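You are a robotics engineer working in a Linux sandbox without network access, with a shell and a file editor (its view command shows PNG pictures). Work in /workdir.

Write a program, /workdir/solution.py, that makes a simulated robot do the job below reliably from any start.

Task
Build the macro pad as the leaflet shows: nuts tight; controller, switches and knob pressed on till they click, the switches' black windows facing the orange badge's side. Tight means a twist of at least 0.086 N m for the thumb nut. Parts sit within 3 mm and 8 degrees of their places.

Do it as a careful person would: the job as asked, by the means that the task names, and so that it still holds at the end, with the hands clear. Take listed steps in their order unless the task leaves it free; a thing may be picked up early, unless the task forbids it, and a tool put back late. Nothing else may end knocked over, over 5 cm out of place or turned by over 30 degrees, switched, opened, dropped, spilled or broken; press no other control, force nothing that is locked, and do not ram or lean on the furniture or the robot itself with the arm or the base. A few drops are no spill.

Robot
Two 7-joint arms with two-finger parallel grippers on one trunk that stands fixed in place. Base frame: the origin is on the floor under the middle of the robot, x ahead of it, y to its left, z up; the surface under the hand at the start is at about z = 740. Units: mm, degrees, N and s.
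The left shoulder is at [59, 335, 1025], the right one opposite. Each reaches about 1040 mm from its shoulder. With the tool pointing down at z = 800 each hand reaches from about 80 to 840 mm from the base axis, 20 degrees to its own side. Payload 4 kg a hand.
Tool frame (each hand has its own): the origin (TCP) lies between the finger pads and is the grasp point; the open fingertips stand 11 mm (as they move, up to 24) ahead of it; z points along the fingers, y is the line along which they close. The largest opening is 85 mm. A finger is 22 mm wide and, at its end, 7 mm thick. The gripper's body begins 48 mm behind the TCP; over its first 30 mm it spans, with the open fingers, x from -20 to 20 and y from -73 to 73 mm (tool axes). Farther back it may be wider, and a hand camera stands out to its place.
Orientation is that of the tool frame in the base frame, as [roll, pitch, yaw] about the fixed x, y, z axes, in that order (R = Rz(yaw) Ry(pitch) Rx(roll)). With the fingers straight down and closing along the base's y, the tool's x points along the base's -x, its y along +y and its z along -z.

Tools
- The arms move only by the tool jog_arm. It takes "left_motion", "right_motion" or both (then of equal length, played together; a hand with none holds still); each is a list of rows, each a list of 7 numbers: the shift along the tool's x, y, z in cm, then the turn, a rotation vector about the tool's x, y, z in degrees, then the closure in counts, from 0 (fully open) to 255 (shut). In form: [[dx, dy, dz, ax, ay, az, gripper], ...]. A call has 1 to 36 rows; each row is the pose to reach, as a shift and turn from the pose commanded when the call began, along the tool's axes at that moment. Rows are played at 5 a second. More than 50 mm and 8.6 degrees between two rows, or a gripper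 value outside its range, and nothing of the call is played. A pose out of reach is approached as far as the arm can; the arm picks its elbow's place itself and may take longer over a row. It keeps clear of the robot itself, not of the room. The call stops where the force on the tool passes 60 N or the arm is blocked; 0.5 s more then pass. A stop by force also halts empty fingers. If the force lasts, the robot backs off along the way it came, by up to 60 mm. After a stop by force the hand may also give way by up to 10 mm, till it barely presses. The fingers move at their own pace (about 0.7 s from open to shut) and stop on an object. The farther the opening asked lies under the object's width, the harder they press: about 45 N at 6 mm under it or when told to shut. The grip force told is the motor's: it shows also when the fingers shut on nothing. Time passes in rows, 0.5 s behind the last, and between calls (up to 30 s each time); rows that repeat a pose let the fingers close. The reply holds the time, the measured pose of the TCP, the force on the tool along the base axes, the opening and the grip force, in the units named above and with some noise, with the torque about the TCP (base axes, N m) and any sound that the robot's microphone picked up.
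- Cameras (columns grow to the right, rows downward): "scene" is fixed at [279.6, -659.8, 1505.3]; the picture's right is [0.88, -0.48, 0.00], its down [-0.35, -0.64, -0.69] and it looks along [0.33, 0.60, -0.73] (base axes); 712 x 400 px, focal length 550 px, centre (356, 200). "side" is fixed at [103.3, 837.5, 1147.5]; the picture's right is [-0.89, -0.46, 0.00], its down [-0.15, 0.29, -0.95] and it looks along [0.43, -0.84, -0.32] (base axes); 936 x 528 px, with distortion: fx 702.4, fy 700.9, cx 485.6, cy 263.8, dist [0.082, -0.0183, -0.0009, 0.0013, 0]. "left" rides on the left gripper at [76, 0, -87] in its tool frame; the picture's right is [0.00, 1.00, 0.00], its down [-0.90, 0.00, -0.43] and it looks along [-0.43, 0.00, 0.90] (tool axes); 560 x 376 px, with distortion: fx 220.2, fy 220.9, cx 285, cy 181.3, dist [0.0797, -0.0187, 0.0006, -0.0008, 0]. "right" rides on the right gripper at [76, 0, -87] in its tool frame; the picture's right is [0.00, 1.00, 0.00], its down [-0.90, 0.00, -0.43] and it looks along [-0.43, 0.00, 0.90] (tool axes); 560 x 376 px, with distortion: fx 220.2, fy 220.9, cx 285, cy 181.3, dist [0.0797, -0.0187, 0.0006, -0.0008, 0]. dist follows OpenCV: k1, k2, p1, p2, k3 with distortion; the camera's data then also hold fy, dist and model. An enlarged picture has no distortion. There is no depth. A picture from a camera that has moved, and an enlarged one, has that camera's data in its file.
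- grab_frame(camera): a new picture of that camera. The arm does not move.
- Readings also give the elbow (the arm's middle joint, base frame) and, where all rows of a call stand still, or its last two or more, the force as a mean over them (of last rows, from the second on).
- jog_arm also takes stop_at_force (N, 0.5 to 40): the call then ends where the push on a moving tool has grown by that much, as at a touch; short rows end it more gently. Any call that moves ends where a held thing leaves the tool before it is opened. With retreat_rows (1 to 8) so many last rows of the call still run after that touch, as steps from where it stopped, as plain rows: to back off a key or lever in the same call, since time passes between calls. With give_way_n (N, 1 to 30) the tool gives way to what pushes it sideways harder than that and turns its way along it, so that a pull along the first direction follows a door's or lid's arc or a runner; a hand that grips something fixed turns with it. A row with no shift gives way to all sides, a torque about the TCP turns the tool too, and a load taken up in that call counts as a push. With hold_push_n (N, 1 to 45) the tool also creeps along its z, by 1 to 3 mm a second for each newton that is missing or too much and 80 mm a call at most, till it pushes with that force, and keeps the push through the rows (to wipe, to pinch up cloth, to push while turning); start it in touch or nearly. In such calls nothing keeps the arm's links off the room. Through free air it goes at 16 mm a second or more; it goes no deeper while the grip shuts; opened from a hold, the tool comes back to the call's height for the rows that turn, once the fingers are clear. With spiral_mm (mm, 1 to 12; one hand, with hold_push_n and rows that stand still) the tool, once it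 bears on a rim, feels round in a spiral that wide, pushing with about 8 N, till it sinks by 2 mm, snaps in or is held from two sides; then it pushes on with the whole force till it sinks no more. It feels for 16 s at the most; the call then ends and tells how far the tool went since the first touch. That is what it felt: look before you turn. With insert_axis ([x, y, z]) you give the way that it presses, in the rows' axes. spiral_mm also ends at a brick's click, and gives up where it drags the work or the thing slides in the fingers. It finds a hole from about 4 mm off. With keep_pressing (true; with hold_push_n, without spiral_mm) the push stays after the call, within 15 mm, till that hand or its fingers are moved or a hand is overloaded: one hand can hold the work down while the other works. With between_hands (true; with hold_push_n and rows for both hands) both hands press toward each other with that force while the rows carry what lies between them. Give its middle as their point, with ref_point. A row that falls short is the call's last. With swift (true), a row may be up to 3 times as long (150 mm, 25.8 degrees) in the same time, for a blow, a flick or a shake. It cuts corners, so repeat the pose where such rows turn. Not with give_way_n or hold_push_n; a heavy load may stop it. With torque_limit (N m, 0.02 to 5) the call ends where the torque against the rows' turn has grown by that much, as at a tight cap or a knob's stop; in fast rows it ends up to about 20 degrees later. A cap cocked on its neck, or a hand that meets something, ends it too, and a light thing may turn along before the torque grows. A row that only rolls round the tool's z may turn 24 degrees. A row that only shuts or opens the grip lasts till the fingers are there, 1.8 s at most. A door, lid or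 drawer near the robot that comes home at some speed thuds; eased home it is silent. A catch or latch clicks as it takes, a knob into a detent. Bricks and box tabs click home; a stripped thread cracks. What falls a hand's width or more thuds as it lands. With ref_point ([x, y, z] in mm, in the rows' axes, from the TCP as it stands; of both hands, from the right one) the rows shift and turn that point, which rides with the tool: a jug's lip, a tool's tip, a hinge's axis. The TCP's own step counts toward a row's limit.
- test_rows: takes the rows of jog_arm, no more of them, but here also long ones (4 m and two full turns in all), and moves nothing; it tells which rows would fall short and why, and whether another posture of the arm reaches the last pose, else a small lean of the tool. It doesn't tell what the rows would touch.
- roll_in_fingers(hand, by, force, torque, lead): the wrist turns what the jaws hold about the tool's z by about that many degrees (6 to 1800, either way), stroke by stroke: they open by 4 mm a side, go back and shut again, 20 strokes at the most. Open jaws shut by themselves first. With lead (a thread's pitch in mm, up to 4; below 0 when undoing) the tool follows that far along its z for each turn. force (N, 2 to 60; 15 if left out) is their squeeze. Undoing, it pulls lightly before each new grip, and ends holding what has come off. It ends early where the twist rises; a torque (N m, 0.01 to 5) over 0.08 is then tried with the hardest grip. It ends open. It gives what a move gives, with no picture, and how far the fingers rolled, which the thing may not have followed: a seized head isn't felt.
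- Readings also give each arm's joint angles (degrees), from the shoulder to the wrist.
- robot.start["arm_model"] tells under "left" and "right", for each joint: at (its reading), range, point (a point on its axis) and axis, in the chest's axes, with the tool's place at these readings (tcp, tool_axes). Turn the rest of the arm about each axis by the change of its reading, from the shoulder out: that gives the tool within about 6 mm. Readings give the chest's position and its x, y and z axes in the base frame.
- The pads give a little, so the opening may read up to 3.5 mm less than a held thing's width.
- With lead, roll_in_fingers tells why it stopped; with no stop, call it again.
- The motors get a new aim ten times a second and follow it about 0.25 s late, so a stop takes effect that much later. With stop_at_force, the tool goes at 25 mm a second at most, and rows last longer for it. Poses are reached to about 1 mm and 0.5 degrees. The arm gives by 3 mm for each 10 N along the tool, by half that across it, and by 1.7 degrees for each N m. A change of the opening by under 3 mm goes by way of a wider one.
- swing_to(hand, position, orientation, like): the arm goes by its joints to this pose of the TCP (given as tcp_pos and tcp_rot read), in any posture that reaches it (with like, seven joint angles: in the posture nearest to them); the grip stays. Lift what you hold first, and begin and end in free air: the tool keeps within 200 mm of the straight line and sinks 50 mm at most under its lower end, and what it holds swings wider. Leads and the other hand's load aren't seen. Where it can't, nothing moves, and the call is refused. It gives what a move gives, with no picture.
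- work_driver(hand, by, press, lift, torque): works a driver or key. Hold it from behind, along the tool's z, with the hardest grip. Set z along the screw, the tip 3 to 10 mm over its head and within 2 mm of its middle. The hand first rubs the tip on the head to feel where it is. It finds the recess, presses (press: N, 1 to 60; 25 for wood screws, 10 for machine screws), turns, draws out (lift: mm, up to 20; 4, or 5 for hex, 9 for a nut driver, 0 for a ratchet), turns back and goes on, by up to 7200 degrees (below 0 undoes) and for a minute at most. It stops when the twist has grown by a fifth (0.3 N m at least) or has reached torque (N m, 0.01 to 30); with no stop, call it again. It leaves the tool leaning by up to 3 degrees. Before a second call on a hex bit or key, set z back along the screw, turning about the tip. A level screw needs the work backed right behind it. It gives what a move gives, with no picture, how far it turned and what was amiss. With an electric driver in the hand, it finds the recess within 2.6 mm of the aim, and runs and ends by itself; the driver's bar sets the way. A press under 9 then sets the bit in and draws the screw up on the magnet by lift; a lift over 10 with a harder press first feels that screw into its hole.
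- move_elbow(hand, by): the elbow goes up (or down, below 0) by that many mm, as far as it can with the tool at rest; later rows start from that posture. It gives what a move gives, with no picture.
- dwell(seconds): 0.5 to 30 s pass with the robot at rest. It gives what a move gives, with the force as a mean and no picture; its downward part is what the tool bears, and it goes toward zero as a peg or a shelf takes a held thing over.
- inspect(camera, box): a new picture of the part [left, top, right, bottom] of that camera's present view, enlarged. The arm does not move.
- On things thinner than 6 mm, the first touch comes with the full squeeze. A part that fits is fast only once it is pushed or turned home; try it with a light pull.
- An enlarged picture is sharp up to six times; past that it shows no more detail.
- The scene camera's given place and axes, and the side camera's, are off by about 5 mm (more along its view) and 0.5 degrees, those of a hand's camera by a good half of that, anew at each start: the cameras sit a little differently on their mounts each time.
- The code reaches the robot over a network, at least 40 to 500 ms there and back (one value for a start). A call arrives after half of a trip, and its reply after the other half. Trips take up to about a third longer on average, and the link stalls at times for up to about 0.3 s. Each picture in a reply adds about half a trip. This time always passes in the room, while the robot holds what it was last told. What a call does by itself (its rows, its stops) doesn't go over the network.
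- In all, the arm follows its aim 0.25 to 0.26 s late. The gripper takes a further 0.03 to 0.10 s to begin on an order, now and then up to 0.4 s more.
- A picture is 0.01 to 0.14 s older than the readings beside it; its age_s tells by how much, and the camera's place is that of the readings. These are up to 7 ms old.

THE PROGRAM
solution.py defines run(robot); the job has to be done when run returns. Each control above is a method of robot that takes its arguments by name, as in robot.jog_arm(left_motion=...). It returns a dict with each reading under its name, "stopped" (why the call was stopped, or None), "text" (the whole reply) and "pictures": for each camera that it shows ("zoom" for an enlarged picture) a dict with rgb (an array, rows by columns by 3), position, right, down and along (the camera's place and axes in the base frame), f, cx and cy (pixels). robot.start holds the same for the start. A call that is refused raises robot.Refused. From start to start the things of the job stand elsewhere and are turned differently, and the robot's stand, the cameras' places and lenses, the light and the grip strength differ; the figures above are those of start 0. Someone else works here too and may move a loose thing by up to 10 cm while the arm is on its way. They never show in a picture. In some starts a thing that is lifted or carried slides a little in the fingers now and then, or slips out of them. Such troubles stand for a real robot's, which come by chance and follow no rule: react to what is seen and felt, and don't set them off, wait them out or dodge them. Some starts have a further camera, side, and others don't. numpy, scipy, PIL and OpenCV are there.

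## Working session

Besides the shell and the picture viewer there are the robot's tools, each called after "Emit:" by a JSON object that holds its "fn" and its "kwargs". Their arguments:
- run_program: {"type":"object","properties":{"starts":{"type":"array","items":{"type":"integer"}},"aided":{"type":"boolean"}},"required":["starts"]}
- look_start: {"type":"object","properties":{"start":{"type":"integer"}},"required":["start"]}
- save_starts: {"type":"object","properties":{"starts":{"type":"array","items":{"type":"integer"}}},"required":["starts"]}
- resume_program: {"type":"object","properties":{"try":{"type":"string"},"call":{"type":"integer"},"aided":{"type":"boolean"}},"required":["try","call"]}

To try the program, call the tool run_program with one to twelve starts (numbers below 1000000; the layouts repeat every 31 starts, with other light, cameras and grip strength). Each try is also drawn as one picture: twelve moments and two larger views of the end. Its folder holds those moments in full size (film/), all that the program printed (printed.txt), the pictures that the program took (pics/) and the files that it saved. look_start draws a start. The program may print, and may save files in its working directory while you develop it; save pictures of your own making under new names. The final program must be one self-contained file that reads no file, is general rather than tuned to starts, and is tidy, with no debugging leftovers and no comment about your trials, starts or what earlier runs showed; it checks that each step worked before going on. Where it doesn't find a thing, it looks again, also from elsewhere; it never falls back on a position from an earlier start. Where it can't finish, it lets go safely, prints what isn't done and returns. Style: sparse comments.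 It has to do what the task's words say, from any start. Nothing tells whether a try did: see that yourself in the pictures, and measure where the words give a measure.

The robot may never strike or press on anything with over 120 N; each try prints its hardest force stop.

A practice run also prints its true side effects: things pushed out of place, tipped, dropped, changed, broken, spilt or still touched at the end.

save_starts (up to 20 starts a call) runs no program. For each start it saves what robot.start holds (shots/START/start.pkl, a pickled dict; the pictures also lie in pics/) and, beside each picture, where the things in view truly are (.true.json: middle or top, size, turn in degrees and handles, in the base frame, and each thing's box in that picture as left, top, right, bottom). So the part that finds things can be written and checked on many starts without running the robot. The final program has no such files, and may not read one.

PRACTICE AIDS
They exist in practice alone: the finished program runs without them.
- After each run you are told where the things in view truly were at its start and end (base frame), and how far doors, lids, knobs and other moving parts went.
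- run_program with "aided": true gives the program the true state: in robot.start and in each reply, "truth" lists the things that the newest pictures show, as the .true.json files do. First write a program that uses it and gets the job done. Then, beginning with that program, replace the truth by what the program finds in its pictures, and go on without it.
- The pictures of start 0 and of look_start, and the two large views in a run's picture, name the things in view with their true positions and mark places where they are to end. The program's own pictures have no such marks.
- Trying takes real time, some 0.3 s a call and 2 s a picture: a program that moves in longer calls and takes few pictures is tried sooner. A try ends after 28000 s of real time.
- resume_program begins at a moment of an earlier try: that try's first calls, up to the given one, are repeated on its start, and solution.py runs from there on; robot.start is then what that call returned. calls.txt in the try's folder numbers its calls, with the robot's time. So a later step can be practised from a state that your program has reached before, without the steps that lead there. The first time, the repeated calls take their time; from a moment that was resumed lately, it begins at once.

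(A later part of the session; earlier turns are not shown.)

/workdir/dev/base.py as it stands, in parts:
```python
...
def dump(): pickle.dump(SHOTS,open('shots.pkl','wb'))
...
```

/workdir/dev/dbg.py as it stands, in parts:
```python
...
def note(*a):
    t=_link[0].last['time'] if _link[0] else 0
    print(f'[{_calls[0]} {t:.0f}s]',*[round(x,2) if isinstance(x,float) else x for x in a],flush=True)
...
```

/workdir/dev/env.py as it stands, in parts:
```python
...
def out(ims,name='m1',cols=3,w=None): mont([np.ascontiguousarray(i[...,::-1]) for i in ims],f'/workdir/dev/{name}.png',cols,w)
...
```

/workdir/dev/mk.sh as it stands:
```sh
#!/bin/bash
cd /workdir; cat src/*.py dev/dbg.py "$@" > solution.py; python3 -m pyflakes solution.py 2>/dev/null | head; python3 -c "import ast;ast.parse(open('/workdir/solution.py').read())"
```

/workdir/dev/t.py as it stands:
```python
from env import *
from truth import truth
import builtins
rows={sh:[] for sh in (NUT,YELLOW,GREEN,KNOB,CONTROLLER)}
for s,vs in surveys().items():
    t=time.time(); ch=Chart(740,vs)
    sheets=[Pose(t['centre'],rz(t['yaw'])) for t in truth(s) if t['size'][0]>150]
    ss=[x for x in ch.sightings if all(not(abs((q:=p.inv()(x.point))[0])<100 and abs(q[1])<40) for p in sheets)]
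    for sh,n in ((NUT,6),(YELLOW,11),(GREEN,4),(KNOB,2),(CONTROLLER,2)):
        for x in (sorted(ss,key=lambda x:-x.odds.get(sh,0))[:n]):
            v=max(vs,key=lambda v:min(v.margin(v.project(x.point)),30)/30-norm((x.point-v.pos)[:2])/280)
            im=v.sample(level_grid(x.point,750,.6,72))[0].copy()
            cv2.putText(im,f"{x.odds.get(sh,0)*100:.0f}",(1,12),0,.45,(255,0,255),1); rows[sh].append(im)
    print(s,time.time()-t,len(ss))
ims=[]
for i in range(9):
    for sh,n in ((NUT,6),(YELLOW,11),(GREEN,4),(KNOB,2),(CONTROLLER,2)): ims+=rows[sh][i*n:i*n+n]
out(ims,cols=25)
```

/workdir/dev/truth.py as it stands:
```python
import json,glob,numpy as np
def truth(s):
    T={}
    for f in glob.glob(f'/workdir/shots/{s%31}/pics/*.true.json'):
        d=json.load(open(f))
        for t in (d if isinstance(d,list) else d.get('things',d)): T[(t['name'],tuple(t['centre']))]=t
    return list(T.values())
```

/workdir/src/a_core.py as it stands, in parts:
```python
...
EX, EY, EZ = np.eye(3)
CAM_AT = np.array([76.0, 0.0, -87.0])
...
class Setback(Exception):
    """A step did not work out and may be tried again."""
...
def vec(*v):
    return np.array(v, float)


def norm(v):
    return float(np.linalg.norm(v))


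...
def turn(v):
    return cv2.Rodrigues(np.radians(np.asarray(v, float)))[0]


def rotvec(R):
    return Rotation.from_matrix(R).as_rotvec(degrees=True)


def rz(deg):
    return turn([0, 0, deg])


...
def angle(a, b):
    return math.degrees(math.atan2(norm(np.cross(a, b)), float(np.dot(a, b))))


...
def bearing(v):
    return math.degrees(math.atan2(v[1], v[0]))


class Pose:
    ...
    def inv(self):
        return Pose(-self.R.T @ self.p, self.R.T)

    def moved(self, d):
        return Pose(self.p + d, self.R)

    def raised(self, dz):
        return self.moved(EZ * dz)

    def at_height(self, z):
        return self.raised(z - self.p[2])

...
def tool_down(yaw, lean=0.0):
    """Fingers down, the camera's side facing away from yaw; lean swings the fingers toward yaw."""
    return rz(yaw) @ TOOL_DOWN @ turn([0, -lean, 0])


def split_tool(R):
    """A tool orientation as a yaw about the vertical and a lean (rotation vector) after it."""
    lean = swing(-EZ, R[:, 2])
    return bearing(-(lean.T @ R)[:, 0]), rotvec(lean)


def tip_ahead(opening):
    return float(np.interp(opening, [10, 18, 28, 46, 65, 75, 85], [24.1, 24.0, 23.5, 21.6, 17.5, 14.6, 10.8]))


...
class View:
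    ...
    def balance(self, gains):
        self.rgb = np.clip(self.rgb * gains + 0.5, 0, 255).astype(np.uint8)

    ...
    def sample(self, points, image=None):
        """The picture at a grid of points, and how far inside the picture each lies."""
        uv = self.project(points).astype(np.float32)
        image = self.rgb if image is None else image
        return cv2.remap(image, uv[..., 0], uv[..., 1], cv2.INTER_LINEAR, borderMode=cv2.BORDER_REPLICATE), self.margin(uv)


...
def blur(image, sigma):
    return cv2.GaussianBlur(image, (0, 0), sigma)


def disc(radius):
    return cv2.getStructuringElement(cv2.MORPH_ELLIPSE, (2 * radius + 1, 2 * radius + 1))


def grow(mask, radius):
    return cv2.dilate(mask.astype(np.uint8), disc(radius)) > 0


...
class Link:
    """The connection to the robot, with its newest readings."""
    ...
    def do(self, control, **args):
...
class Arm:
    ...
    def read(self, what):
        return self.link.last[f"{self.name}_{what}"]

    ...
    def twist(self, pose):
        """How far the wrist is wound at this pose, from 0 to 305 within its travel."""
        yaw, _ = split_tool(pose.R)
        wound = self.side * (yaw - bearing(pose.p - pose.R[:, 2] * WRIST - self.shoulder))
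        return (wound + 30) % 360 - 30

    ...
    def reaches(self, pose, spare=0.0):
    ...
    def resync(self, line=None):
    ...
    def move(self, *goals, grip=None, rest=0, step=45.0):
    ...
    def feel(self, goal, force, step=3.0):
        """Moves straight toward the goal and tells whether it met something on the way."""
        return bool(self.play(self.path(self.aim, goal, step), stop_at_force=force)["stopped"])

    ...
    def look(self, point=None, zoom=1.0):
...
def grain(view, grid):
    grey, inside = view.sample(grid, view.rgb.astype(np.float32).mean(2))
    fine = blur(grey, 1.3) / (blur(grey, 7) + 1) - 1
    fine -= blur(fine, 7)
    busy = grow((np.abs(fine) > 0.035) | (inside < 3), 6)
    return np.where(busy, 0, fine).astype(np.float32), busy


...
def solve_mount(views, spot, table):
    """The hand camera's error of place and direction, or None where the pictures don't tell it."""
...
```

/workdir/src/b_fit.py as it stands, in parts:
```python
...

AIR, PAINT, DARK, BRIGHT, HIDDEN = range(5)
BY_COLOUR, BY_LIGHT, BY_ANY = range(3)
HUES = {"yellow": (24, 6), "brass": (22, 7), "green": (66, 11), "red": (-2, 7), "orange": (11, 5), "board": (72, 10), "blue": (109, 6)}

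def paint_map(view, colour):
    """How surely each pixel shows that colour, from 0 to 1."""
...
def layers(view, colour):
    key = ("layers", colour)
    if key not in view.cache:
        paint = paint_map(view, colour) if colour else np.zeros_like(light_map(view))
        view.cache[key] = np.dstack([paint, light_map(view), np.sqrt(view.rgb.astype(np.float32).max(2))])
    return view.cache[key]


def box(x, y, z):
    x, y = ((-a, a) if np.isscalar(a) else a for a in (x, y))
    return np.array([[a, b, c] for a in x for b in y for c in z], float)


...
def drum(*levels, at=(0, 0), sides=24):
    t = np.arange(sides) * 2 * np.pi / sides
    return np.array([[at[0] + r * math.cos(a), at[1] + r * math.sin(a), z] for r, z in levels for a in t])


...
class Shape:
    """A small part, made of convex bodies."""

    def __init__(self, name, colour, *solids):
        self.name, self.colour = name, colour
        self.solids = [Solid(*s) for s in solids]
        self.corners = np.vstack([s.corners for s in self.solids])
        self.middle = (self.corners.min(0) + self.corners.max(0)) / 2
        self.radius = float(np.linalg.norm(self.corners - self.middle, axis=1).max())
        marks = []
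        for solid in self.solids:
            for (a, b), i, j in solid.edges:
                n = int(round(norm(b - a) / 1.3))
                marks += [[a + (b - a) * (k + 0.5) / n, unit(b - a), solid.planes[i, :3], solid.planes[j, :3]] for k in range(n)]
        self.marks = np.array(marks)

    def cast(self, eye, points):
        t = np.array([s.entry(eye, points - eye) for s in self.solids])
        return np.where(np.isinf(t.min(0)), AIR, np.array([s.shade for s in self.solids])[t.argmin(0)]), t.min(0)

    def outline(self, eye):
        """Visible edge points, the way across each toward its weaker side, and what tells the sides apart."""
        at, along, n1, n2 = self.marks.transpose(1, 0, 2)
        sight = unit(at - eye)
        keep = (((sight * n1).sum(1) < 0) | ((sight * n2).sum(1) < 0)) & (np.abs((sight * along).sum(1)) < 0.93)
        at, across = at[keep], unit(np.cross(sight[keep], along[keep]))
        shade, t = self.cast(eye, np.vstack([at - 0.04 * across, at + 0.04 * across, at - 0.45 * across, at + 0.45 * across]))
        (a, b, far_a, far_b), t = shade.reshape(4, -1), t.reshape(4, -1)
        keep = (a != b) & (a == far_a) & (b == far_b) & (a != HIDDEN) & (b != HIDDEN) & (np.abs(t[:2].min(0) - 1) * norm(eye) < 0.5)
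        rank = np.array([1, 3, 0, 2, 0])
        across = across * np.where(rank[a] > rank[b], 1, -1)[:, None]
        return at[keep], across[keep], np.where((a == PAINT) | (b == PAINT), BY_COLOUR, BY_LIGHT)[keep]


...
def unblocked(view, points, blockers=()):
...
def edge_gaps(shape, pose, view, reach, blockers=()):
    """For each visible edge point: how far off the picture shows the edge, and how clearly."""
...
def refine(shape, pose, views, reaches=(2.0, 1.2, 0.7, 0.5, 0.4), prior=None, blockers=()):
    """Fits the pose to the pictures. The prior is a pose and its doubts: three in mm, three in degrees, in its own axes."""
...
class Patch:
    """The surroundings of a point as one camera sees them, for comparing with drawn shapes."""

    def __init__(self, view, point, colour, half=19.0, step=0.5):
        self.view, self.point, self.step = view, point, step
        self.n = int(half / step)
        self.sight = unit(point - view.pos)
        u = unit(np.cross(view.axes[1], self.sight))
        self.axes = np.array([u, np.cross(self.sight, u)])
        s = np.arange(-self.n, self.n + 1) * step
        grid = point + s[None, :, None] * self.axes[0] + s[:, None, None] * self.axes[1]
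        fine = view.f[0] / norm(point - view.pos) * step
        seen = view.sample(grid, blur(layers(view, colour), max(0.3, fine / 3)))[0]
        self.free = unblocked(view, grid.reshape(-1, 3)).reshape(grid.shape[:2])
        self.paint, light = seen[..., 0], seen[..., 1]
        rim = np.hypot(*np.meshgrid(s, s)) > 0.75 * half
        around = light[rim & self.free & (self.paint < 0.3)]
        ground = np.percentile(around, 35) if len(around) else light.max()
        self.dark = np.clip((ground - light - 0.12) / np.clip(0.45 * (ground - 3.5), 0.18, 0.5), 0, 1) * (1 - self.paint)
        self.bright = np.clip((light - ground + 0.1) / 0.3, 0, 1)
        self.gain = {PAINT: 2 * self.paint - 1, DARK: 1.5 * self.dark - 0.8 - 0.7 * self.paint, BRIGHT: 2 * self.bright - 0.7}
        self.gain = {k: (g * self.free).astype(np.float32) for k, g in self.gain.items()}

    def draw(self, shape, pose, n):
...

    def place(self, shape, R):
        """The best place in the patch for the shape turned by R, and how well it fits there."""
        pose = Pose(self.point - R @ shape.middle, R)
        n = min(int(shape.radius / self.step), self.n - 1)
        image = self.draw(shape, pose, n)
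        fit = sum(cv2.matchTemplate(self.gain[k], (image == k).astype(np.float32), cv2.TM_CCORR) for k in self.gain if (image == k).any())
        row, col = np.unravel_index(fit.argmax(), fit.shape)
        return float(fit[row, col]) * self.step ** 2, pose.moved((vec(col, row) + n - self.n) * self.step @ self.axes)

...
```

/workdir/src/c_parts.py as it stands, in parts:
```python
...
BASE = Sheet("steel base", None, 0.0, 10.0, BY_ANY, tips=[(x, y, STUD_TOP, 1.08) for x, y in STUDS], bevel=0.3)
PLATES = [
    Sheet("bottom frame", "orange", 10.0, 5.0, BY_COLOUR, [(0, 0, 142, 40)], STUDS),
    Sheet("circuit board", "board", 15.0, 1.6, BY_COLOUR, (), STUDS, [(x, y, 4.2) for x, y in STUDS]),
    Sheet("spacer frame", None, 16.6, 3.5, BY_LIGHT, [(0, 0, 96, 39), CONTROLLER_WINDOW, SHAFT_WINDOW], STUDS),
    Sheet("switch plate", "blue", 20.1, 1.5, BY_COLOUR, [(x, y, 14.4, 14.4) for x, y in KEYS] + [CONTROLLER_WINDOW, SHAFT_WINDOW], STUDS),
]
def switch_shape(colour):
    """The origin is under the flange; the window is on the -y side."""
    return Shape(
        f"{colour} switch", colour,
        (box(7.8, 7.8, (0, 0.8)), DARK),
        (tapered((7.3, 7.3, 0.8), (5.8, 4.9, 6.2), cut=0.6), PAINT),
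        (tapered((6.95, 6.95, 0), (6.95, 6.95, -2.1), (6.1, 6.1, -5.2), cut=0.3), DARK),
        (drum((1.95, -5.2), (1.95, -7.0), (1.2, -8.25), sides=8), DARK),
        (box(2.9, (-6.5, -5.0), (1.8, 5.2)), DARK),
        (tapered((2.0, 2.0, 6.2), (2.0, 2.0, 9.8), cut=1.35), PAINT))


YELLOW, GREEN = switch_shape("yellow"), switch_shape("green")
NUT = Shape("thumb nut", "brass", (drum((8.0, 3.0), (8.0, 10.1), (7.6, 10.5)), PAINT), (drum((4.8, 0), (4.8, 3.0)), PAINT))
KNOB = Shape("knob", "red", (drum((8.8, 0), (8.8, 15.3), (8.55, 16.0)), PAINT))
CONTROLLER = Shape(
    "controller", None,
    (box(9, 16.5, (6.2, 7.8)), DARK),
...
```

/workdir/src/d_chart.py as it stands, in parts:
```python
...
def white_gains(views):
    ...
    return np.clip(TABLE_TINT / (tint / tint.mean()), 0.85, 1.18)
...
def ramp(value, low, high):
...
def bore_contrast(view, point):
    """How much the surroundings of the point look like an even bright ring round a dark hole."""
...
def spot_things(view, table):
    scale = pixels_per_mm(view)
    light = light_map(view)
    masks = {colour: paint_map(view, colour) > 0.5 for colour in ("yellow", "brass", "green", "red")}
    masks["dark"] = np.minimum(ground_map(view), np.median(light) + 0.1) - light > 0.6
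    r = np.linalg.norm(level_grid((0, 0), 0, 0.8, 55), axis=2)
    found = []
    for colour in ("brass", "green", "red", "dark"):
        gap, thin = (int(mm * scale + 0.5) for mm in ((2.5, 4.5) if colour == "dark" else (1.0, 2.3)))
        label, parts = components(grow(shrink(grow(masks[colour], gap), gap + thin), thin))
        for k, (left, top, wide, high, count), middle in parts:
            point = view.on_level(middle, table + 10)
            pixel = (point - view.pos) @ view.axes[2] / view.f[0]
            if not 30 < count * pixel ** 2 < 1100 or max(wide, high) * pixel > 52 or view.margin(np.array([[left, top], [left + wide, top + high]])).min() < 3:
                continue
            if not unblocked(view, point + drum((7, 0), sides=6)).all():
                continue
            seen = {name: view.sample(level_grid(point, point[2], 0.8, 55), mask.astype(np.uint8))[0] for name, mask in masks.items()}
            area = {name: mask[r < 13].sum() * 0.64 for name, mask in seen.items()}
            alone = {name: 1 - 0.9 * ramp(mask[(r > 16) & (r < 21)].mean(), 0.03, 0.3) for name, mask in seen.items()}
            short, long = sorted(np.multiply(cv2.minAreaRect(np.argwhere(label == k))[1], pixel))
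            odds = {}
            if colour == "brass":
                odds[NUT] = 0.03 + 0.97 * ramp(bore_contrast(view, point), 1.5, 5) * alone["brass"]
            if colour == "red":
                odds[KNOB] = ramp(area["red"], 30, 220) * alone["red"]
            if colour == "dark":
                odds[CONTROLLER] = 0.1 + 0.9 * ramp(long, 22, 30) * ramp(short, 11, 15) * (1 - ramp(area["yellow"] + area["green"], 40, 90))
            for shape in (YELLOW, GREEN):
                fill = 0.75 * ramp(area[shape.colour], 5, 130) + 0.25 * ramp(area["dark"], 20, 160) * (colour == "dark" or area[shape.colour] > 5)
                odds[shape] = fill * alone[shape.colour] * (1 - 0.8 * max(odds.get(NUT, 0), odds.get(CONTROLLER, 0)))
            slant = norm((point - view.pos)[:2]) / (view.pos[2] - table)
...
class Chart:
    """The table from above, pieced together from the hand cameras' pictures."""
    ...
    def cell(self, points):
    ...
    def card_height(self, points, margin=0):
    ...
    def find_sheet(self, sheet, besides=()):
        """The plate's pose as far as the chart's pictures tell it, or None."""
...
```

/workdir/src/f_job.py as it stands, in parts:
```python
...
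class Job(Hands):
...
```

View /workdir/dev/m1.png

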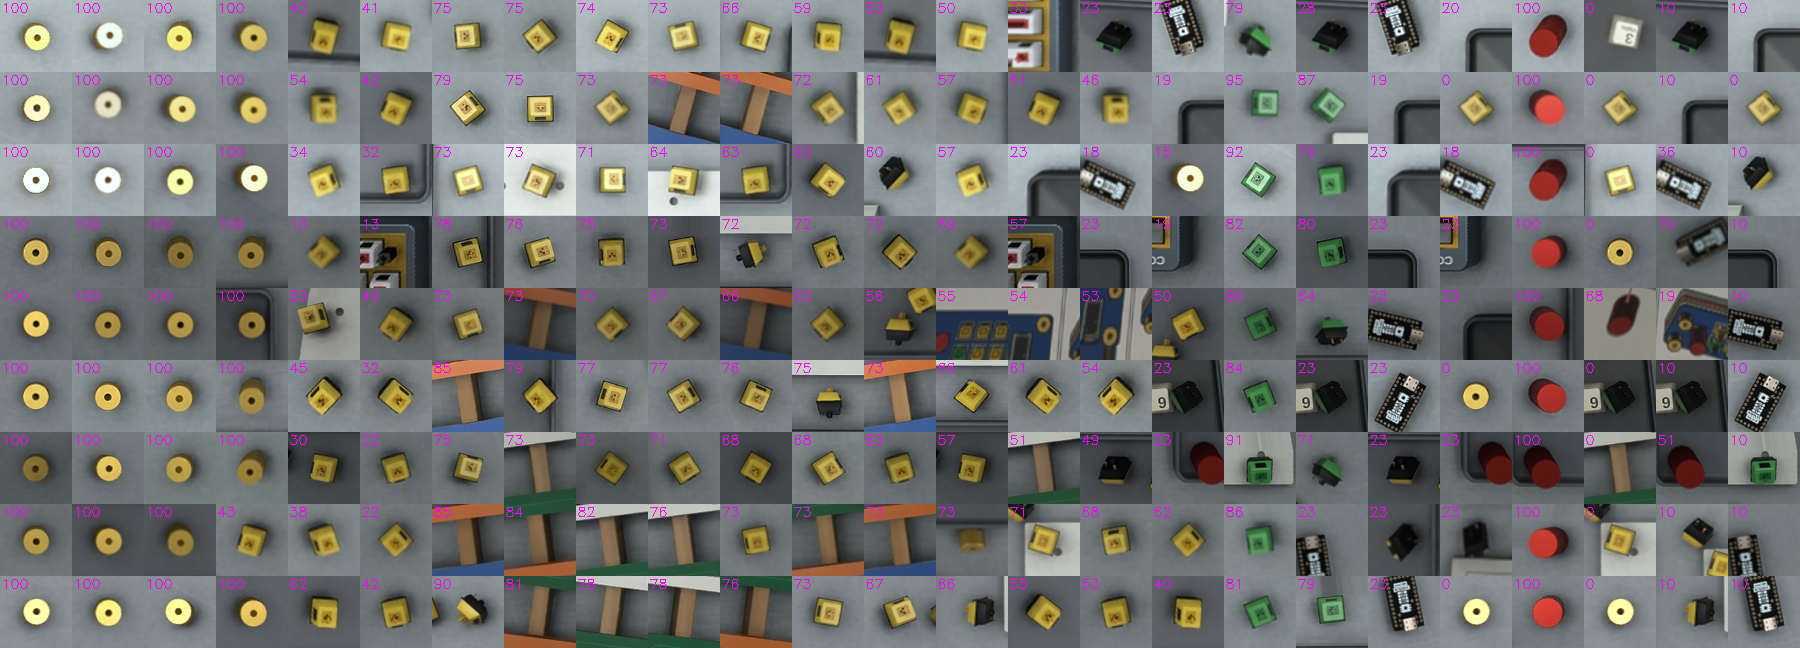

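```bash
cd /workdir; python3 - <<'EOF'
p='src/d_chart.py'; s=open(p).read()
s=s.replace('''((2.5, 4.5) if colour == "dark" else (1.0, 2.3))''','''((5.0, 4.5) if colour == "dark" else (1.0, 2.3))''')
s=s.replace('''for colour in ("yellow", "brass", "green", "red")}
''','''for colour in ("brass", "green", "red")}
    masks["yellow"] = masks["brass"] & (paint_map(view, "lemon") > 0.5)
''')
s=s.replace('''odds[NUT] = 0.03 + 0.97 * ramp(bore_contrast(view, point), 1.5, 5) * alone["brass"]''',
'''odds[NUT] = (0.15 * ramp(area["brass"], 60, 140) + 0.85 * ramp(bore_contrast(view, point), 2.5, 6)) * alone["brass"]''')
open(p,'w').write(s)

p='src/b_fit.py'; s=open(p).read()
s=s.replace('AIR, PAINT, DARK, BRIGHT, HIDDEN = range(5)','AIR, PAINT, DARK, BRIGHT, HIDDEN, PIT = range(6)')
s=s.replace('HUES = {"yellow": (24, 6), "brass": (22, 7), "green": (66, 11), "red": (-2, 7), "orange": (11, 5), "board": (72, 10), "blue": (109, 6)}',
'HUES = {"yellow": (24, 6), "lemon": (26, 4.5), "brass": (22, 7), "green": (66, 11), "red": (-2, 7),\n        "orange": (11, 5), "board": (72, 10), "blue": (109, 6)}')
s=s.replace('rank = np.array([1, 3, 0, 2, 0])','rank = np.array([1, 3, 0, 2, 0, 0])')
s=s.replace('np.where((a == PAINT) | (b == PAINT), BY_COLOUR, BY_LIGHT)[keep]','np.where(((a == PAINT) | (b == PAINT)) & (a != PIT) & (b != PIT), BY_COLOUR, BY_LIGHT)[keep]')
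a=s.index('    def place(self, shape, R):')
s=s[:a]+'''    def fit(self, shape, R):
        """How well the shape, turned by R, fits with its middle at each place of the patch."""
        n = min(int(shape.radius / self.step), self.n - 1)
        image = self.draw(shape, Pose(self.point - R @ shape.middle, R), n)
        fit = sum(cv2.matchTemplate(self.gain[k], (image == k).astype(np.float32), cv2.TM_CCORR) for k in self.gain if (image == k).any())
        return fit * self.step ** 2

    def best(self, shape, R):
        fit = self.fit(shape, R)
        row, col = np.unravel_index(fit.argmax(), fit.shape)
        return float(fit[row, col]), self.point + (vec(col, row) - len(fit) // 2) * self.step @ self.axes

    def best_of(self, shape, R, points):
        fit, d = self.fit(shape, R), points - self.view.pos
        uv = d @ self.axes.T * (norm(self.point - self.view.pos) / (d @ self.sight))[:, None] / self.step + len(fit) // 2
        fit = cv2.remap(cv2.dilate(fit, disc(1)), *uv.T[..., None].astype(np.float32), cv2.INTER_LINEAR, borderValue=-200).ravel()
        return float(fit.max()), points[fit.argmax()]


def agreement(shape, pose, view, blockers=()):
    """From 1, where the picture shows the shape's colours and no more of them, down to 0."""
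    patch = Patch(view, pose(shape.middle), shape.colour, shape.radius + 5, 0.4, blockers)
    back = pose.inv()
    shade = shape.cast(back(view.pos), back(patch.grid.reshape(-1, 3)))[0].reshape(patch.free.shape)
    inside = np.isin(shade, (PAINT, DARK, BRIGHT)) & patch.free
    halo = grow(shade != AIR, 4) & ~grow(shade != AIR, 1) & patch.free
    right = np.choose(shade, [0, patch.paint, np.maximum(patch.dark, 0.4 - patch.paint), patch.bright, 0, 0])
    return float((right[inside].sum() - patch.paint[halo].sum()) / max(inside.sum(), 100))


def attitudes(shape):
    """Orientations to try, about 15 degrees apart."""
    period = 360 // shape.folds
    for tilt in (0, 15, 30, 50, 72, 90, 110, 125, 140, 160, 180) if shape.folds > 1 else (0, 25, 90, 180):
        flat = tilt in (0, 180)
        for heading in (0,) if flat else range(0, 360, 15 if shape.folds > 1 else 30):
            for spin in range(0, period, 12 if flat else 45):
                yield rz(heading) @ turn([tilt, 0, 0]) @ rz(spin)


def variants(shape, pose):
    """Poses that look much alike."""
    if shape.folds == 4:
        turns = [rz(90 * k) for k in range(4)]
    else:
        turns = [np.eye(3), turn([180, 0, 0]) if shape.folds > 4 else rz(180)]
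    return [pose @ Pose(shape.middle - R @ shape.middle, R) for R in turns]


def merit(shape, pose, views, blockers=()):
    edges = []
    for view in views:
        _, _, gap, clear = edge_gaps(shape, pose, view, 0.5, blockers)
        edges += list(clear * np.exp(-0.5 * (gap / 0.3) ** 2))
    sharp = 0.5 + (sum(edges) - 0.5 * len(edges)) / (0.6 * len(edges) + 30 * len(views))
    return 0.5 * sharp + 0.5 * float(np.mean([agreement(shape, pose, view, blockers) for view in views]))


def recognise(shape, point, views, table):
    """The pose of such a part near the point, from a view from above and a slanted one, and its merit."""
    above, aslant = Patch(views[0], point, shape.colour, shape.radius + 8, 0.6), Patch(views[1], point, shape.colour, shape.radius + 20, 0.6)
    tried = []
    for R in attitudes(shape):
        first, middle = above.best(shape, R)
        heights = table + ((shape.middle - shape.corners) @ R[2]).max() + np.arange(-1.5, 36, 0.7)
        ray = middle - views[0].pos
        second, middle = aslant.best_of(shape, R, views[0].pos + ray * ((heights - views[0].pos[2]) / ray[2])[:, None])
        tried.append((first + second, Pose(middle - R @ shape.middle, R)))
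    tried.sort(key=lambda t: -t[0])
    starts = []
    for _, pose in tried:
        if len(starts) < 5 and all(angle(pose.R[:, 2], other.R[:, 2]) > 22 for other in starts):
            starts.append(pose)

    def polish(poses, reaches):
        poses = [refine(shape, pose, views, reaches)[0] for pose in poses]
        return sorted(((merit(shape, pose, views), pose) for pose in poses), key=lambda t: -t[0])

    rough = polish(starts, (2.0, 1.5, 1.0, 0.6))
    score, pose = polish([alike for _, pose in rough[:2] for alike in variants(shape, pose)], (1.5, 1.0, 0.6, 0.4))[0]
    return pose, score
'''
s=s.replace('''    def __init__(self, view, point, colour, half=19.0, step=0.5):''','''    def __init__(self, view, point, colour, half, step, blockers=()):''')
s=s.replace('''        grid = point + s[None, :, None] * self.axes[0] + s[:, None, None] * self.axes[1]
        fine = view.f[0] / norm(point - view.pos) * step
        seen = view.sample(grid, blur(layers(view, colour), max(0.3, fine / 3)))[0]
        self.free = unblocked(view, grid.reshape(-1, 3)).reshape(grid.shape[:2])
''','''        self.grid = point + s[None, :, None] * self.axes[0] + s[:, None, None] * self.axes[1]
        seen = view.sample(self.grid, layers(view, colour))[0]
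        self.free = unblocked(view, self.grid.reshape(-1, 3), blockers).reshape(self.grid.shape[:2])
''')
s=s.replace('''    def __init__(self, name, colour, *solids):
        self.name, self.colour = name, colour
''','''    def __init__(self, name, colour, folds, *solids):
        self.name, self.colour, self.folds = name, colour, folds
''').replace('"""A small part, made of convex bodies."""','"""A small part, made of convex bodies; folds is how many turns about its z look nearly alike."""')
open(p,'w').write(s)

p='src/c_parts.py'; s=open(p).read()
s=s.replace('f"{colour} switch", colour,','f"{colour} switch", colour, 4,')
s=s.replace('''NUT = Shape("thumb nut", "brass", (drum((8.0, 3.0), (8.0, 10.1), (7.6, 10.5)), PAINT), (drum((4.8, 0), (4.8, 3.0)), PAINT))''',
'''NUT = Shape("thumb nut", "brass", 360, (drum((8.0, 3.0), (8.0, 10.1), (7.6, 10.5)), PAINT), (drum((4.8, 0), (4.8, 3.0)), PAINT),
            (drum((2.1, 10.5), (2.1, 10.53), sides=12), PIT), (drum((2.1, -0.03), (2.1, 0), sides=12), PIT))''')
s=s.replace('''KNOB = Shape("knob", "red", (drum((8.8, 0), (8.8, 15.3), (8.55, 16.0)), PAINT))''','''KNOB = Shape("knob", "red", 360, (drum((8.8, 0), (8.8, 15.3), (8.55, 16.0)), PAINT), (drum((3.1, -0.03), (3.1, 0), sides=12), PIT))''')
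s=s.replace('"controller", None,','"controller", None, 1,')
open(p,'w').write(s)
EOF
cat > src/e_hands.py <<'EOF'


# ---------------------------------------------------------------- moving about the table

def gripper_points(opening):
    """Points on the outside of the hand, in the tool's frame; the first twelve are on the fingertips."""
    tip, gap = tip_ahead(opening), opening / 2
    fingers = [(x, s * y, tip - back) for back, ys in ((0, (gap, gap + 7)), (12, (gap + 8,)), (26, (gap + 10,)))
               for y in ys for x in (-11, 0, 11) for s in (-1, 1)]
    return np.vstack([fingers, box(19, gap + 31, (tip - 42, -55)), box(37, 37, (-85,)), box((70, 99), 15, (-85,)),
                      box((-58, -40), 30, (-85, -130)), box((60, 85), 45, (-145, -175)), drum((55, -190), (65, -300), sides=8)])


class Hands:
    """Both arms over the table: only one is out at a time."""

    def __init__(self, robot):
        self.link = Link(robot)
        self.arms = [Arm(self.link, "left"), Arm(self.link, "right")]
        self.table = 740.0
        self.out = set(self.arms)
        self.chart = None

    def park(self, arm):
        self.go(arm, Pose(arm.shoulder + vec(300, 110 * arm.side, 0), tool_down(20 * arm.side)).at_height(self.table + 190))
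        self.out.discard(arm)

    def use(self, arm):
        for other in self.out - {arm}:
            self.park(other)
        self.out = {arm}

    def clear_of_cards(self, pose, opening=85.0):
        points = pose(gripper_points(opening))
        return self.chart is None or bool((self.chart.card_height(points, 8) < points[:, 2] - self.table).all())

    def allows(self, arm, pose, opening=85.0, spare=0.0):
        return arm.reaches(pose, spare) and arm.reaches(self.over(pose)) and self.clear_of_cards(pose, opening)

    def over(self, pose):
        return pose.at_height(max(pose.p[2], self.table + 88))

    def effort(self, arm, pose, start=None):
        """About how many seconds the way there takes."""
        start = start or arm.aim
        return max(norm(pose.p - start.p) / 45, abs(arm.twist(pose) - arm.twist(start)) / 8) / 5

    def go(self, arm, goal, grip=None, rest=0):
        """Goes up, across and down; round the cards where they are in the way."""
        way = [goal]
        if norm((goal.p - arm.aim.p)[:2]) > 8 or norm(rotvec(goal.R @ arm.aim.R.T)) > 10:
            begin, end = self.over(arm.aim), self.over(goal)
            way = [begin, end, goal]
            if not all(self.clear_of_cards(q, arm.grip) for q in arm.path(begin, end)[:-1]):
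                way[1:1] = [q.moved(EX * min(0, 640 - q.p[0])) for q in (begin, end)]
            way = [q for q, before in zip(way, [arm.aim] + way) if norm(q.p - before.p) > 0.5 or norm(q.R - before.R) > 0.01] or [goal]
        arm.move(*way, grip=grip, rest=rest)

    def travel(self, arm, goal, grip=None, rest=0):
        self.use(arm)
        self.go(arm, goal, grip, rest)

    def viewpoint(self, arm, point, yaws=None, slant=0.0, depth=70.0):
        """A pose from which the camera sees the point at about that angle off the vertical, and what it costs."""
        options = []
        for yaw in yaws if yaws is not None else [split_tool(arm.aim.R)[0] + 20 * k for k in range(18)]:
            for lean in (0, 10, 20, 32):
                for x in (76, 50, 25, 0, -25):
                    R = tool_down(yaw, lean)
                    pose = Pose(point - R @ vec(x, 0, depth + lean), R)
                    seen = lean + math.degrees(math.atan2(CAM_AT[0] - x, depth + lean - CAM_AT[2]))
                    if arm.reaches(pose, 3):
                        options.append((abs(seen - slant) / 6 + self.effort(arm, pose) + lean / 20, pose))
        for cost, pose in sorted(options, key=lambda option: option[0]):
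            if self.allows(arm, pose):
                return pose, cost
        return None, math.inf

    def peek(self, arm, point, zoom, grip=85.0, **how):
        pose = self.viewpoint(arm, point, **how)[0]
        if pose is None:
            raise Setback(f"the {arm.name} camera cannot get a view of {point.round()}")
        self.travel(arm, pose, grip, rest=2)
        return arm.look(point, zoom)

    def handiest(self, *points):
        """The arm that gets to these points most easily."""
        def strain(arm):
            far = max(norm((point - arm.shoulder)[:2]) for point in points)
            return max(far, 640) - 25 * (self.out == {arm}) - 0.05 * arm.side * points[0][1]
        return min(self.arms, key=strain)

    def survey(self):
        """Both hands sweep the table with their cameras."""
        for arm in self.arms:
            if arm.aim.p[2] < self.table + 150 or arm.side * arm.aim.p[1] < 100:
                self.park(arm)
        self.out = set(self.arms)
        rows, views = ((400, 0), (590, 0), (715, 18)), []
        for (x, lean), ys in [(row, (340, -110)) for row in rows] + [(row, (110, -340)) for row in rows[::-1]]:
            goals = [Pose((x, y, self.table + 210), tool_down(0, lean)) for y in ys]
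            paths = [arm.path(arm.aim, goal) for arm, goal in zip(self.arms, goals)]
            n = max(map(len, paths)) + 2
            reply = self.link.do("jog_arm", **{f"{arm.name}_motion": arm.rows((path + path[-1:] * n)[:n], [85] * n)
                                               for arm, path in zip(self.arms, paths)})
            for arm, goal in zip(self.arms, goals):
                arm.aim, arm.grip = goal, 85.0
                if reply["stopped"] or "short by" in reply["text"]:
                    arm.resync()
                views.append(arm.look(None, 1.77))
        for arm in self.arms if self.chart is None else ():
            arm.white = white_gains([view for view in views if view.hand == arm.name])
            for view in views:
                if view.hand == arm.name:
                    view.balance(arm.white)
        self.chart = Chart(self.table, views)

    def bare_spot(self, near, room, arms, avoid=()):
        """The bare spot nearest to a point that has that much room round it, or else the roomiest."""
        grid = self.chart.grid[::3, ::3]
        cost = np.linalg.norm((grid - near)[..., :2], axis=-1) + 40 * np.maximum(room - self.chart.room[::3, ::3], 0)
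        cost += 40 * np.maximum(410 - grid[..., 0], 0)
        for arm in arms:
            cost += 40 * np.maximum(np.linalg.norm((grid - arm.shoulder)[..., :2], axis=-1) - 640, 0)
        for point in avoid:
            cost += 40 * np.maximum(room - np.linalg.norm((grid - point)[..., :2], axis=-1), 0)
        return vec(*grid[np.unravel_index(cost.argmin(), cost.shape)][:2], self.table)

    def calibrate(self, arm, spot):
        """Touches the table at a bare spot, then works out how the camera sits from the table's grain."""
        ahead = bearing(spot - arm.shoulder)
        self.travel(arm, Pose(spot + EZ * 36, tool_down(ahead + arm.side * 10)), grip=0)
        if not arm.feel(arm.aim.raised(-24), 3) or abs(arm.pose.p[2] - tip_ahead(0) - self.table) > 6:
            raise Setback("the table is not where it should be")
        self.table = arm.pose.p[2] - tip_ahead(0)
        spot = vec(*spot[:2], self.table)
        arm.move(arm.aim.raised(50))
        views = []
        for yaw, lean, at in [(10, 0, (0, 0, 70)), (10, 0, (85, 35, 70)), (10, 18, (10, 0, 85)),
                              (100, 0, (30, -35, 70)), (190, 0, (0, 0, 70)), (190, 0, (80, 0, 120))]:
            R = tool_down(ahead + arm.side * yaw, lean)
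            arm.move(Pose(spot - R @ at, R), grip=85, rest=2)
            views.append(arm.look(spot, 2))
        mount = solve_mount(views, spot, self.table)
        note("table", self.table, "mount", mount)
        if mount is None:
            raise Setback("the table's grain did not show the camera's place")
        arm.mount = mount
EOF
cat > dev/e5.py <<'EOF'
def run(robot):
    job=Job(robot); L,R=job.arms
    job.survey(); ch=job.chart
    for arm in (L,R):
        spot=job.bare_spot(vec(430,arm.side*100,0),60,[arm]); note(spot,ch.room[ch.cell(spot)])
        try: job.calibrate(arm,spot)
        except Setback as e: note(e)
    poses=[ch.find_sheet(p) for p in PLATES]; poses.append(ch.find_sheet(BASE,[p for p in poses if p]))
    ss=[x for x in ch.sightings if all(not(abs((q:=p.inv()(x.point))[0])<105 and abs(q[1])<50) for p in poses if p)]
    ss=sorted(ss,key=lambda x:-max(x.odds.values()))[:19]
    for s in sorted(ss,key=lambda s:s.point[1]):
        arm=job.handiest(s.point)
        try:
            a=job.peek(arm,s.point,3.2)
            b=job.peek(arm,s.point,3.6,yaws=[split_tool(arm.aim.R)[0]+d for d in (0,20,-20,40,-40)],slant=34)
            with open('pairs.pkl','ab') as f: pickle.dump((a.n,b.n,s.point,{k.name:v for k,v in s.odds.items()}),f)
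        except Setback as e: print(e)
    pickle.dump((job.table,L.mount,R.mount,L.white,R.white),open('cal.pkl','wb'))
    print(' '*600)
EOF
dev/mk.sh dev/e5.py; cd dev; python3 t.py
```

```text
32 7.2270588874816895 28
34 7.201286792755127 20
38 7.261483192443848 30
43 7.262718439102173 19
4 7.2410876750946045 27
5 7.2242207527160645 19
8 7.0720436573028564 20
9 7.0170228481292725 23
13 6.418601989746094 21
```

Emit:
{"fn": "run_program", "kwargs": {"starts": [36,39,40,44]}}

```text
start 36: the program ran to its end; ended at 194 s after 129 calls; force stops 0; side effects: none; picture: runs/020_start36/film.png
truly, at the start (base frame, mm): steel base middle [437.0, 33.0, 754.0], turned 161.0 degrees; bottom frame middle [634.0, 287.0, 754.0], turned -81.0 degrees; pad circuit board middle [550.0, 274.0, 762.0], turned -81.0 degrees; spacer frame middle [466.0, 261.0, 754.0], turned -81.0 degrees; switch plate middle [718.0, 300.0, 753.0], turned -81.0 degrees; thumb nut middle [677.0, 108.0, 745.0], turned -49.0 degrees; thumb nut middle [722.0, 85.0, 745.0], turned -90.0 degrees; thumb nut middle [809.0, -128.0, 745.0], turned -29.0 degrees; thumb nut middle [416.0, -117.0, 745.0], turned -105.0 degrees; plug-in controller middle [572.0, 128.0, 746.0], turned 62.0 degrees; pad switch middle [427.0, -59.0, 747.0], turned -113.0 degrees; pad switch middle [735.0, -13.0, 747.0], turned -129.0 degrees; pad switch middle [756.0, 42.0, 747.0], turned -44.0 degrees; pad switch middle [634.0, -44.0, 747.0], turned -17.0 degrees; pad switch middle [561.0, -329.0, 753.0], turned -61.0 degrees; pad switch middle [695.0, -320.0, 747.0], turned 22.0 degrees
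truly, at the end (base frame, mm): steel base middle [437.0, 33.0, 754.0], turned 161.0 degrees; bottom frame middle [634.0, 287.0, 754.0], turned -81.0 degrees; pad circuit board middle [550.0, 274.0, 762.0], turned -81.0 degrees; spacer frame middle [466.0, 261.0, 754.0], turned -81.0 degrees; switch plate middle [718.0, 300.0, 753.0], turned -81.0 degrees; thumb nut middle [677.0, 108.0, 745.0], turned -49.0 degrees; thumb nut middle [722.0, 85.0, 745.0], turned -90.0 degrees; thumb nut middle [809.0, -128.0, 745.0], turned -29.0 degrees; thumb nut middle [416.0, -117.0, 745.0], turned -105.0 degrees; plug-in controller middle [572.0, 128.0, 746.0], turned 62.0 degrees; pad switch middle [427.0, -59.0, 747.0], turned -113.0 degrees; pad switch middle [735.0, -13.0, 747.0], turned -129.0 degrees; pad switch middle [756.0, 42.0, 747.0], turned -44.0 degrees; pad switch middle [634.0, -44.0, 747.0], turned -17.0 degrees; pad switch middle [561.0, -329.0, 753.0], turned -61.0 degrees; pad switch middle [695.0, -320.0, 747.0], turned 22.0 degrees
[18 13s] [410. 418. 740.] 60.72559
[34 42s] table 739.5 mount [ 1.51 -0.64 -1.16  0.05  0.16  0.18]
[34 42s] [ 476.  -206.   739.5] 60.0
[51 70s] table 739.8 mount [-1.42  1.05  2.17 -0.22 -0.24  0.01]
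[51 70s] bottom frame chart [(0.75, 0.66), (0.75, 0.67), (0.33, 0.44), (0.33, 0.44), (0.31, 0.44), (0.31, 0.43)]
[51 70s] circuit board chart [(0.79, 0.53), (0.79, 0.91), (0.62, 0.4), (0.62, 0.4), (0.56, 0.42), (0.56, 0.44)]
[51 70s] spacer frame chart [(0.79, 0.62), (0.79, 0.93), (0.48, 0.34), (0.48, 0.33), (0.44, 0.07), (0.44, 0.07)]
[51 70s] switch plate chart [(0.63, 0.59), (0.63, 0.81), (0.48, 0.37), (0.48, 0.31), (0.42, 0.42), (0.42, 0.43)]
[51 70s] steel base chart [(0.73, 0.54), (0.73, 0.55), (0.54, 0.22), (0.54, 0.22), (0.51, 0.55), (0.51, 0.56), (0.49, 0.19), (0.49, 0.22), (0.4, 0.29), (0.4, 0.29), (0.4, 0.34), (0.4, 0.36)]

start 39: the program ran to its end; ended at 240 s after 124 calls; force stops 0; side effects: none; picture: runs/020_start39/film.png
truly, at the start (base frame, mm): steel base middle [467.0, 23.0, 754.0], turned 179.0 degrees; bottom frame middle [650.0, 346.0, 754.0], turned -82.0 degrees; pad circuit board middle [566.0, 334.0, 762.0], turned -82.0 degrees; spacer frame middle [482.0, 323.0, 754.0], turned -82.0 degrees; switch plate middle [734.0, 357.0, 753.0], turned -82.0 degrees; thumb nut middle [690.0, 43.0, 745.0], turned -4.0 degrees; thumb nut middle [409.0, -247.0, 745.0], turned 133.0 degrees; thumb nut middle [786.0, 13.0, 745.0], turned -46.0 degrees; thumb nut middle [613.0, 82.0, 745.0], turned -173.0 degrees; plug-in controller middle [739.0, -42.0, 746.0], turned -154.0 degrees; pad switch middle [492.0, -62.0, 747.0], turned 107.0 degrees; pad switch middle [673.0, -216.0, 752.0], turned 88.0 degrees; pad switch middle [599.0, 118.0, 747.0], turned -35.0 degrees; pad switch middle [679.0, -185.0, 751.0], turned -12.0 degrees; pad switch middle [626.0, -71.0, 755.0], turned -87.0 degrees; pad switch middle [489.0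, -291.0, 748.0], turned -36.0 degrees
truly, at the end (base frame, mm): steel base middle [467.0, 23.0, 754.0], turned 179.0 degrees; bottom frame middle [650.0, 346.0, 754.0], turned -82.0 degrees; pad circuit board middle [566.0, 334.0, 762.0], turned -82.0 degrees; spacer frame middle [482.0, 323.0, 754.0], turned -82.0 degrees; switch plate middle [734.0, 357.0, 753.0], turned -82.0 degrees; thumb nut middle [690.0, 43.0, 745.0], turned -4.0 degrees; thumb nut middle [409.0, -247.0, 745.0], turned 133.0 degrees; thumb nut middle [786.0, 13.0, 745.0], turned -46.0 degrees; thumb nut middle [613.0, 82.0, 745.0], turned -173.0 degrees; plug-in controller middle [739.0, -42.0, 746.0], turned -154.0 degrees; pad switch middle [492.0, -62.0, 747.0], turned 107.0 degrees; pad switch middle [673.0, -216.0, 752.0], turned 88.0 degrees; pad switch middle [599.0, 118.0, 747.0], turned -35.0 degrees; pad switch middle [679.0, -185.0, 751.0], turned -12.0 degrees; pad switch middle [626.0, -71.0, 755.0], turned -87.0 degrees; pad switch middle [489.0, -291.0, 748.0], turned -36.0 degrees
[18 20s] [434. 124. 740.] 60.3938
[34 55s] table 740.0 mount [-2.07  0.86  1.87  0.06  0.21  0.26]
[34 55s] [ 428. -104.  740.] 61.944187
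[50 89s] table 739.8 mount [ 0.49 -2.1  -0.18 -0.21 -0.58  0.04]
[50 89s] bottom frame chart [(0.72, 0.6), (0.72, 0.64), (0.36, 0.3), (0.36, 0.3), (0.35, 0.4), (0.35, 0.35)]
[50 89s] circuit board chart [(0.82, 0.54), (0.82, 0.82), (0.63, 0.3), (0.63, 0.29), (0.62, 0.35), (0.62, 0.3)]
[50 89s] spacer frame chart [(0.72, 0.47), (0.72, 0.81), (0.44, 0.16), (0.44, 0.18), (0.41, 0.41), (0.41, 0.24)]
[50 89s] switch plate chart [(0.65, 0.6), (0.65, 0.8), (0.52, 0.37), (0.52, 0.39), (0.44, 0.46), (0.44, 0.46)]
[50 89s] steel base chart [(0.83, 0.59), (0.83, 0.66), (0.54, 0.37), (0.54, 0.37), (0.53, 0.44), (0.53, 0.43), (0.53, 0.16), (0.53, 0.18), (0.51, 0.49), (0.51, 0.53), (0.5, 0.35), (0.5, 0.34)]
[107 206s]    SHORT right hand out of reach, approached as far as the arm can: row 7 (row 7: joint 4 at its end (1 is at the shoulder); short by 6.0 mm and 4.0 degrees)
the right hand did not get there: out of reach

start 40: the program ran to its end; ended at 204 s after 120 calls; force stops 0; side effects: none; picture: runs/020_start40/film.png
truly, at the start (base frame, mm): steel base middle [479.0, -60.0, 754.0], turned 152.0 degrees; bottom frame middle [658.0, 272.0, 754.0], turned -83.0 degrees; pad circuit board middle [574.0, 261.0, 762.0], turned -83.0 degrees; spacer frame middle [489.0, 250.0, 754.0], turned -83.0 degrees; switch plate middle [742.0, 283.0, 753.0], turned -83.0 degrees; thumb nut middle [752.0, -299.0, 749.0], turned 104.0 degrees; thumb nut middle [683.0, 136.0, 745.0], turned 130.0 degrees; thumb nut middle [790.0, -304.0, 747.0], turned -11.0 degrees; thumb nut middle [680.0, -273.0, 749.0], turned -114.0 degrees; plug-in controller middle [669.0, -31.0, 746.0], turned 99.0 degrees; pad switch middle [544.0, -372.0, 748.0], turned 54.0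 degrees; pad switch middle [670.0, -76.0, 747.0], turned 11.0 degrees; pad switch middle [466.0, 75.0, 747.0], turned -80.0 degrees; pad switch middle [496.0, -220.0, 747.0], turned 18.0 degrees; pad switch middle [806.0, -347.0, 748.0], turned -69.0 degrees; pad switch middle [471.0, -155.0, 747.0], turned 7.0 degrees
truly, at the end (base frame, mm): steel base middle [479.0, -60.0, 754.0], turned 152.0 degrees; bottom frame middle [658.0, 272.0, 754.0], turned -83.0 degrees; pad circuit board middle [574.0, 261.0, 762.0], turned -83.0 degrees; spacer frame middle [489.0, 250.0, 754.0], turned -83.0 degrees; switch plate middle [742.0, 283.0, 753.0], turned -83.0 degrees; thumb nut middle [752.0, -299.0, 749.0], turned 104.0 degrees; thumb nut middle [683.0, 136.0, 745.0], turned 130.0 degrees; thumb nut middle [790.0, -304.0, 747.0], turned -11.0 degrees; thumb nut middle [680.0, -273.0, 749.0], turned -114.0 degrees; plug-in controller middle [669.0, -31.0, 746.0], turned 99.0 degrees; pad switch middle [544.0, -372.0, 748.0], turned 54.0 degrees; pad switch middle [670.0, -76.0, 747.0], turned 11.0 degrees; pad switch middle [466.0, 75.0, 747.0], turned -80.0 degrees; pad switch middle [496.0, -220.0, 747.0], turned 18.0 degrees; pad switch middle [806.0, -347.0, 748.0], turned -69.0 degrees; pad switch middle [471.0, -155.0, 747.0], turned 7.0 degrees
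[18 16s] [410. 124. 740.] 61.168987
[34 48s] table 739.7 mount [ 0.27  0.82  0.78  0.14  0.22 -0.1 ]
[34 48s] [ 410.  -182.   739.7] 61.125587
[50 78s] table 739.6 mount [ 5.86 -1.88 -5.77 -0.09 -0.11  0.23]
[50 78s] bottom frame chart [(0.73, 0.67), (0.73, 0.69), (0.33, 0.45), (0.33, 0.43), (0.29, 0.44), (0.29, 0.43)]
[50 78s] circuit board chart [(0.83, 0.46), (0.83, 0.86), (0.65, 0.4), (0.65, 0.41), (0.6, 0.39), (0.6, 0.39)]
[50 78s] spacer frame chart [(0.78, 0.58), (0.78, 0.88), (0.45, 0.14), (0.45, 0.16), (0.42, 0.06), (0.42, 0.1)]
[50 78s] switch plate chart [(0.65, 0.62), (0.65, 0.83), (0.5, 0.28), (0.5, 0.29), (0.42, 0.43), (0.42, 0.45)]
[50 78s] steel base chart [(0.72, 0.46), (0.72, 0.45), (0.52, 0.5), (0.52, 0.52), (0.42, 0.32), (0.42, 0.33), (0.41, 0.21), (0.41, 0.21), (0.4, 0.31), (0.4, 0.29), (0.39, 0.4), (0.39, 0.32)]

start 44: the program ran to its end; ended at 149 s after 76 calls; force stops 0; side effects: none; picture: runs/020_start44/film.png
truly, at the start (base frame, mm): steel base middle [723.0, -8.0, 754.0], turned 117.0 degrees; bottom frame middle [713.0, 224.0, 754.0], turned -97.0 degrees; pad circuit board middle [628.0, 235.0, 762.0], turned -97.0 degrees; spacer frame middle [544.0, 246.0, 754.0], turned -97.0 degrees; switch plate middle [797.0, 213.0, 753.0], turned -97.0 degrees; thumb nut middle [422.0, -77.0, 745.0], turned -19.0 degrees; thumb nut middle [515.0, 22.0, 745.0], turned -102.0 degrees; thumb nut middle [519.0, -82.0, 745.0], turned -177.0 degrees; thumb nut middle [683.0, -254.0, 749.0], turned -74.0 degrees; plug-in controller middle [539.0, -25.0, 746.0], turned -78.0 degrees; pad switch middle [850.0, -401.0, 747.0], turned 35.0 degrees; pad switch middle [750.0, -137.0, 747.0], turned 101.0 degrees; pad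 switch middle [508.0, -208.0, 747.0], turned 138.0 degrees; pad switch middle [750.0, -275.0, 751.0], turned -4.0 degrees; pad switch middle [616.0, -90.0, 747.0], turned -158.0 degrees; pad switch middle [630.0, -303.0, 747.0], turned -84.0 degrees
truly, at the end (base frame, mm): steel base middle [723.0, -8.0, 754.0], turned 117.0 degrees; bottom frame middle [713.0, 224.0, 754.0], turned -97.0 degrees; pad circuit board middle [628.0, 235.0, 762.0], turned -97.0 degrees; spacer frame middle [544.0, 246.0, 754.0], turned -97.0 degrees; switch plate middle [797.0, 213.0, 753.0], turned -97.0 degrees; thumb nut middle [422.0, -77.0, 745.0], turned -19.0 degrees; thumb nut middle [515.0, 22.0, 745.0], turned -102.0 degrees; thumb nut middle [519.0, -82.0, 745.0], turned -177.0 degrees; thumb nut middle [683.0, -254.0, 749.0], turned -74.0 degrees; plug-in controller middle [539.0, -25.0, 746.0], turned -78.0 degrees; pad switch middle [850.0, -401.0, 747.0], turned 35.0 degrees; pad switch middle [750.0, -137.0, 747.0], turned 101.0 degrees; pad switch middle [508.0, -208.0, 747.0], turned 138.0 degrees; pad switch middle [750.0, -275.0, 751.0], turned -4.0 degrees; pad switch middle [616.0, -90.0, 747.0], turned -158.0 degrees; pad switch middle [630.0, -303.0, 747.0], turned -84.0 degrees
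 as far as the arm can: row 5 (row 5: joint 7 at its end (1 is at the shoulder); short by 18.0 mm and 4.0 degrees)
the right hand did not get there: out of reach
[69 137s]    SHORT right hand out of reach, approached as far as the arm can: row 4 (row 4: joint 7 at its end (1 is at the shoulder); short by 14.0 mm and 3.0 degrees)
the right hand did not get there: out of reach
[70 139s]    SHORT right hand out of reach, approached as far as the arm can: row 1 (row 1: joint 7 at its end (1 is at the shoulder); short by 21.0 mm and 8.0 degrees)
the right hand did not get there: out of reach
[71 140s]    SHORT right hand out of reach, approached as far as the arm can: row 1 (row 1: joint 7 at its end (1 is at the shoulder); short by 35.0 mm and 7.0 degrees)
the right hand did not get there: out of reach
[72 142s]    SHORT right hand out of reach, approached as far as the arm can: row 1 (row 1: joint 7 at its end (1 is at the shoulder); short by 40.0 mm and 0.0 degrees)
the right hand did not get there: out of reach
[73 144s]    SHORT right hand out of reach, approached as far as the arm can: row 2 (row 2: joint 6, 7 at its end (1 is at the shoulder); short by 28.0 mm and 1.0 degrees)
the right hand did not get there: out of reach
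[74 145s]    SHORT right hand out of reach, approached as far as the arm can: row 1 (row 1: joint 6, 7 at its end (1 is at the shoulder); short by 35.0 mm and 7.0 degrees)
the right hand did not get there: out of reach
[75 147s]    SHORT right hand out of reach, approached as far as the arm can: row 1 (row 1: joint 7 at its end (1 is at the shoulder); short by 40.0 mm and 0.0 degrees)
the right hand did not get there: out of reach
[76 149s]    SHORT right hand out of reach, approached as far as the arm can: row 1 (row 1: joint 6, 7 at its end (1 is at the shoulder); short by 36.0 mm and 0.0 degrees)
the right hand did not get there: out of reach
```

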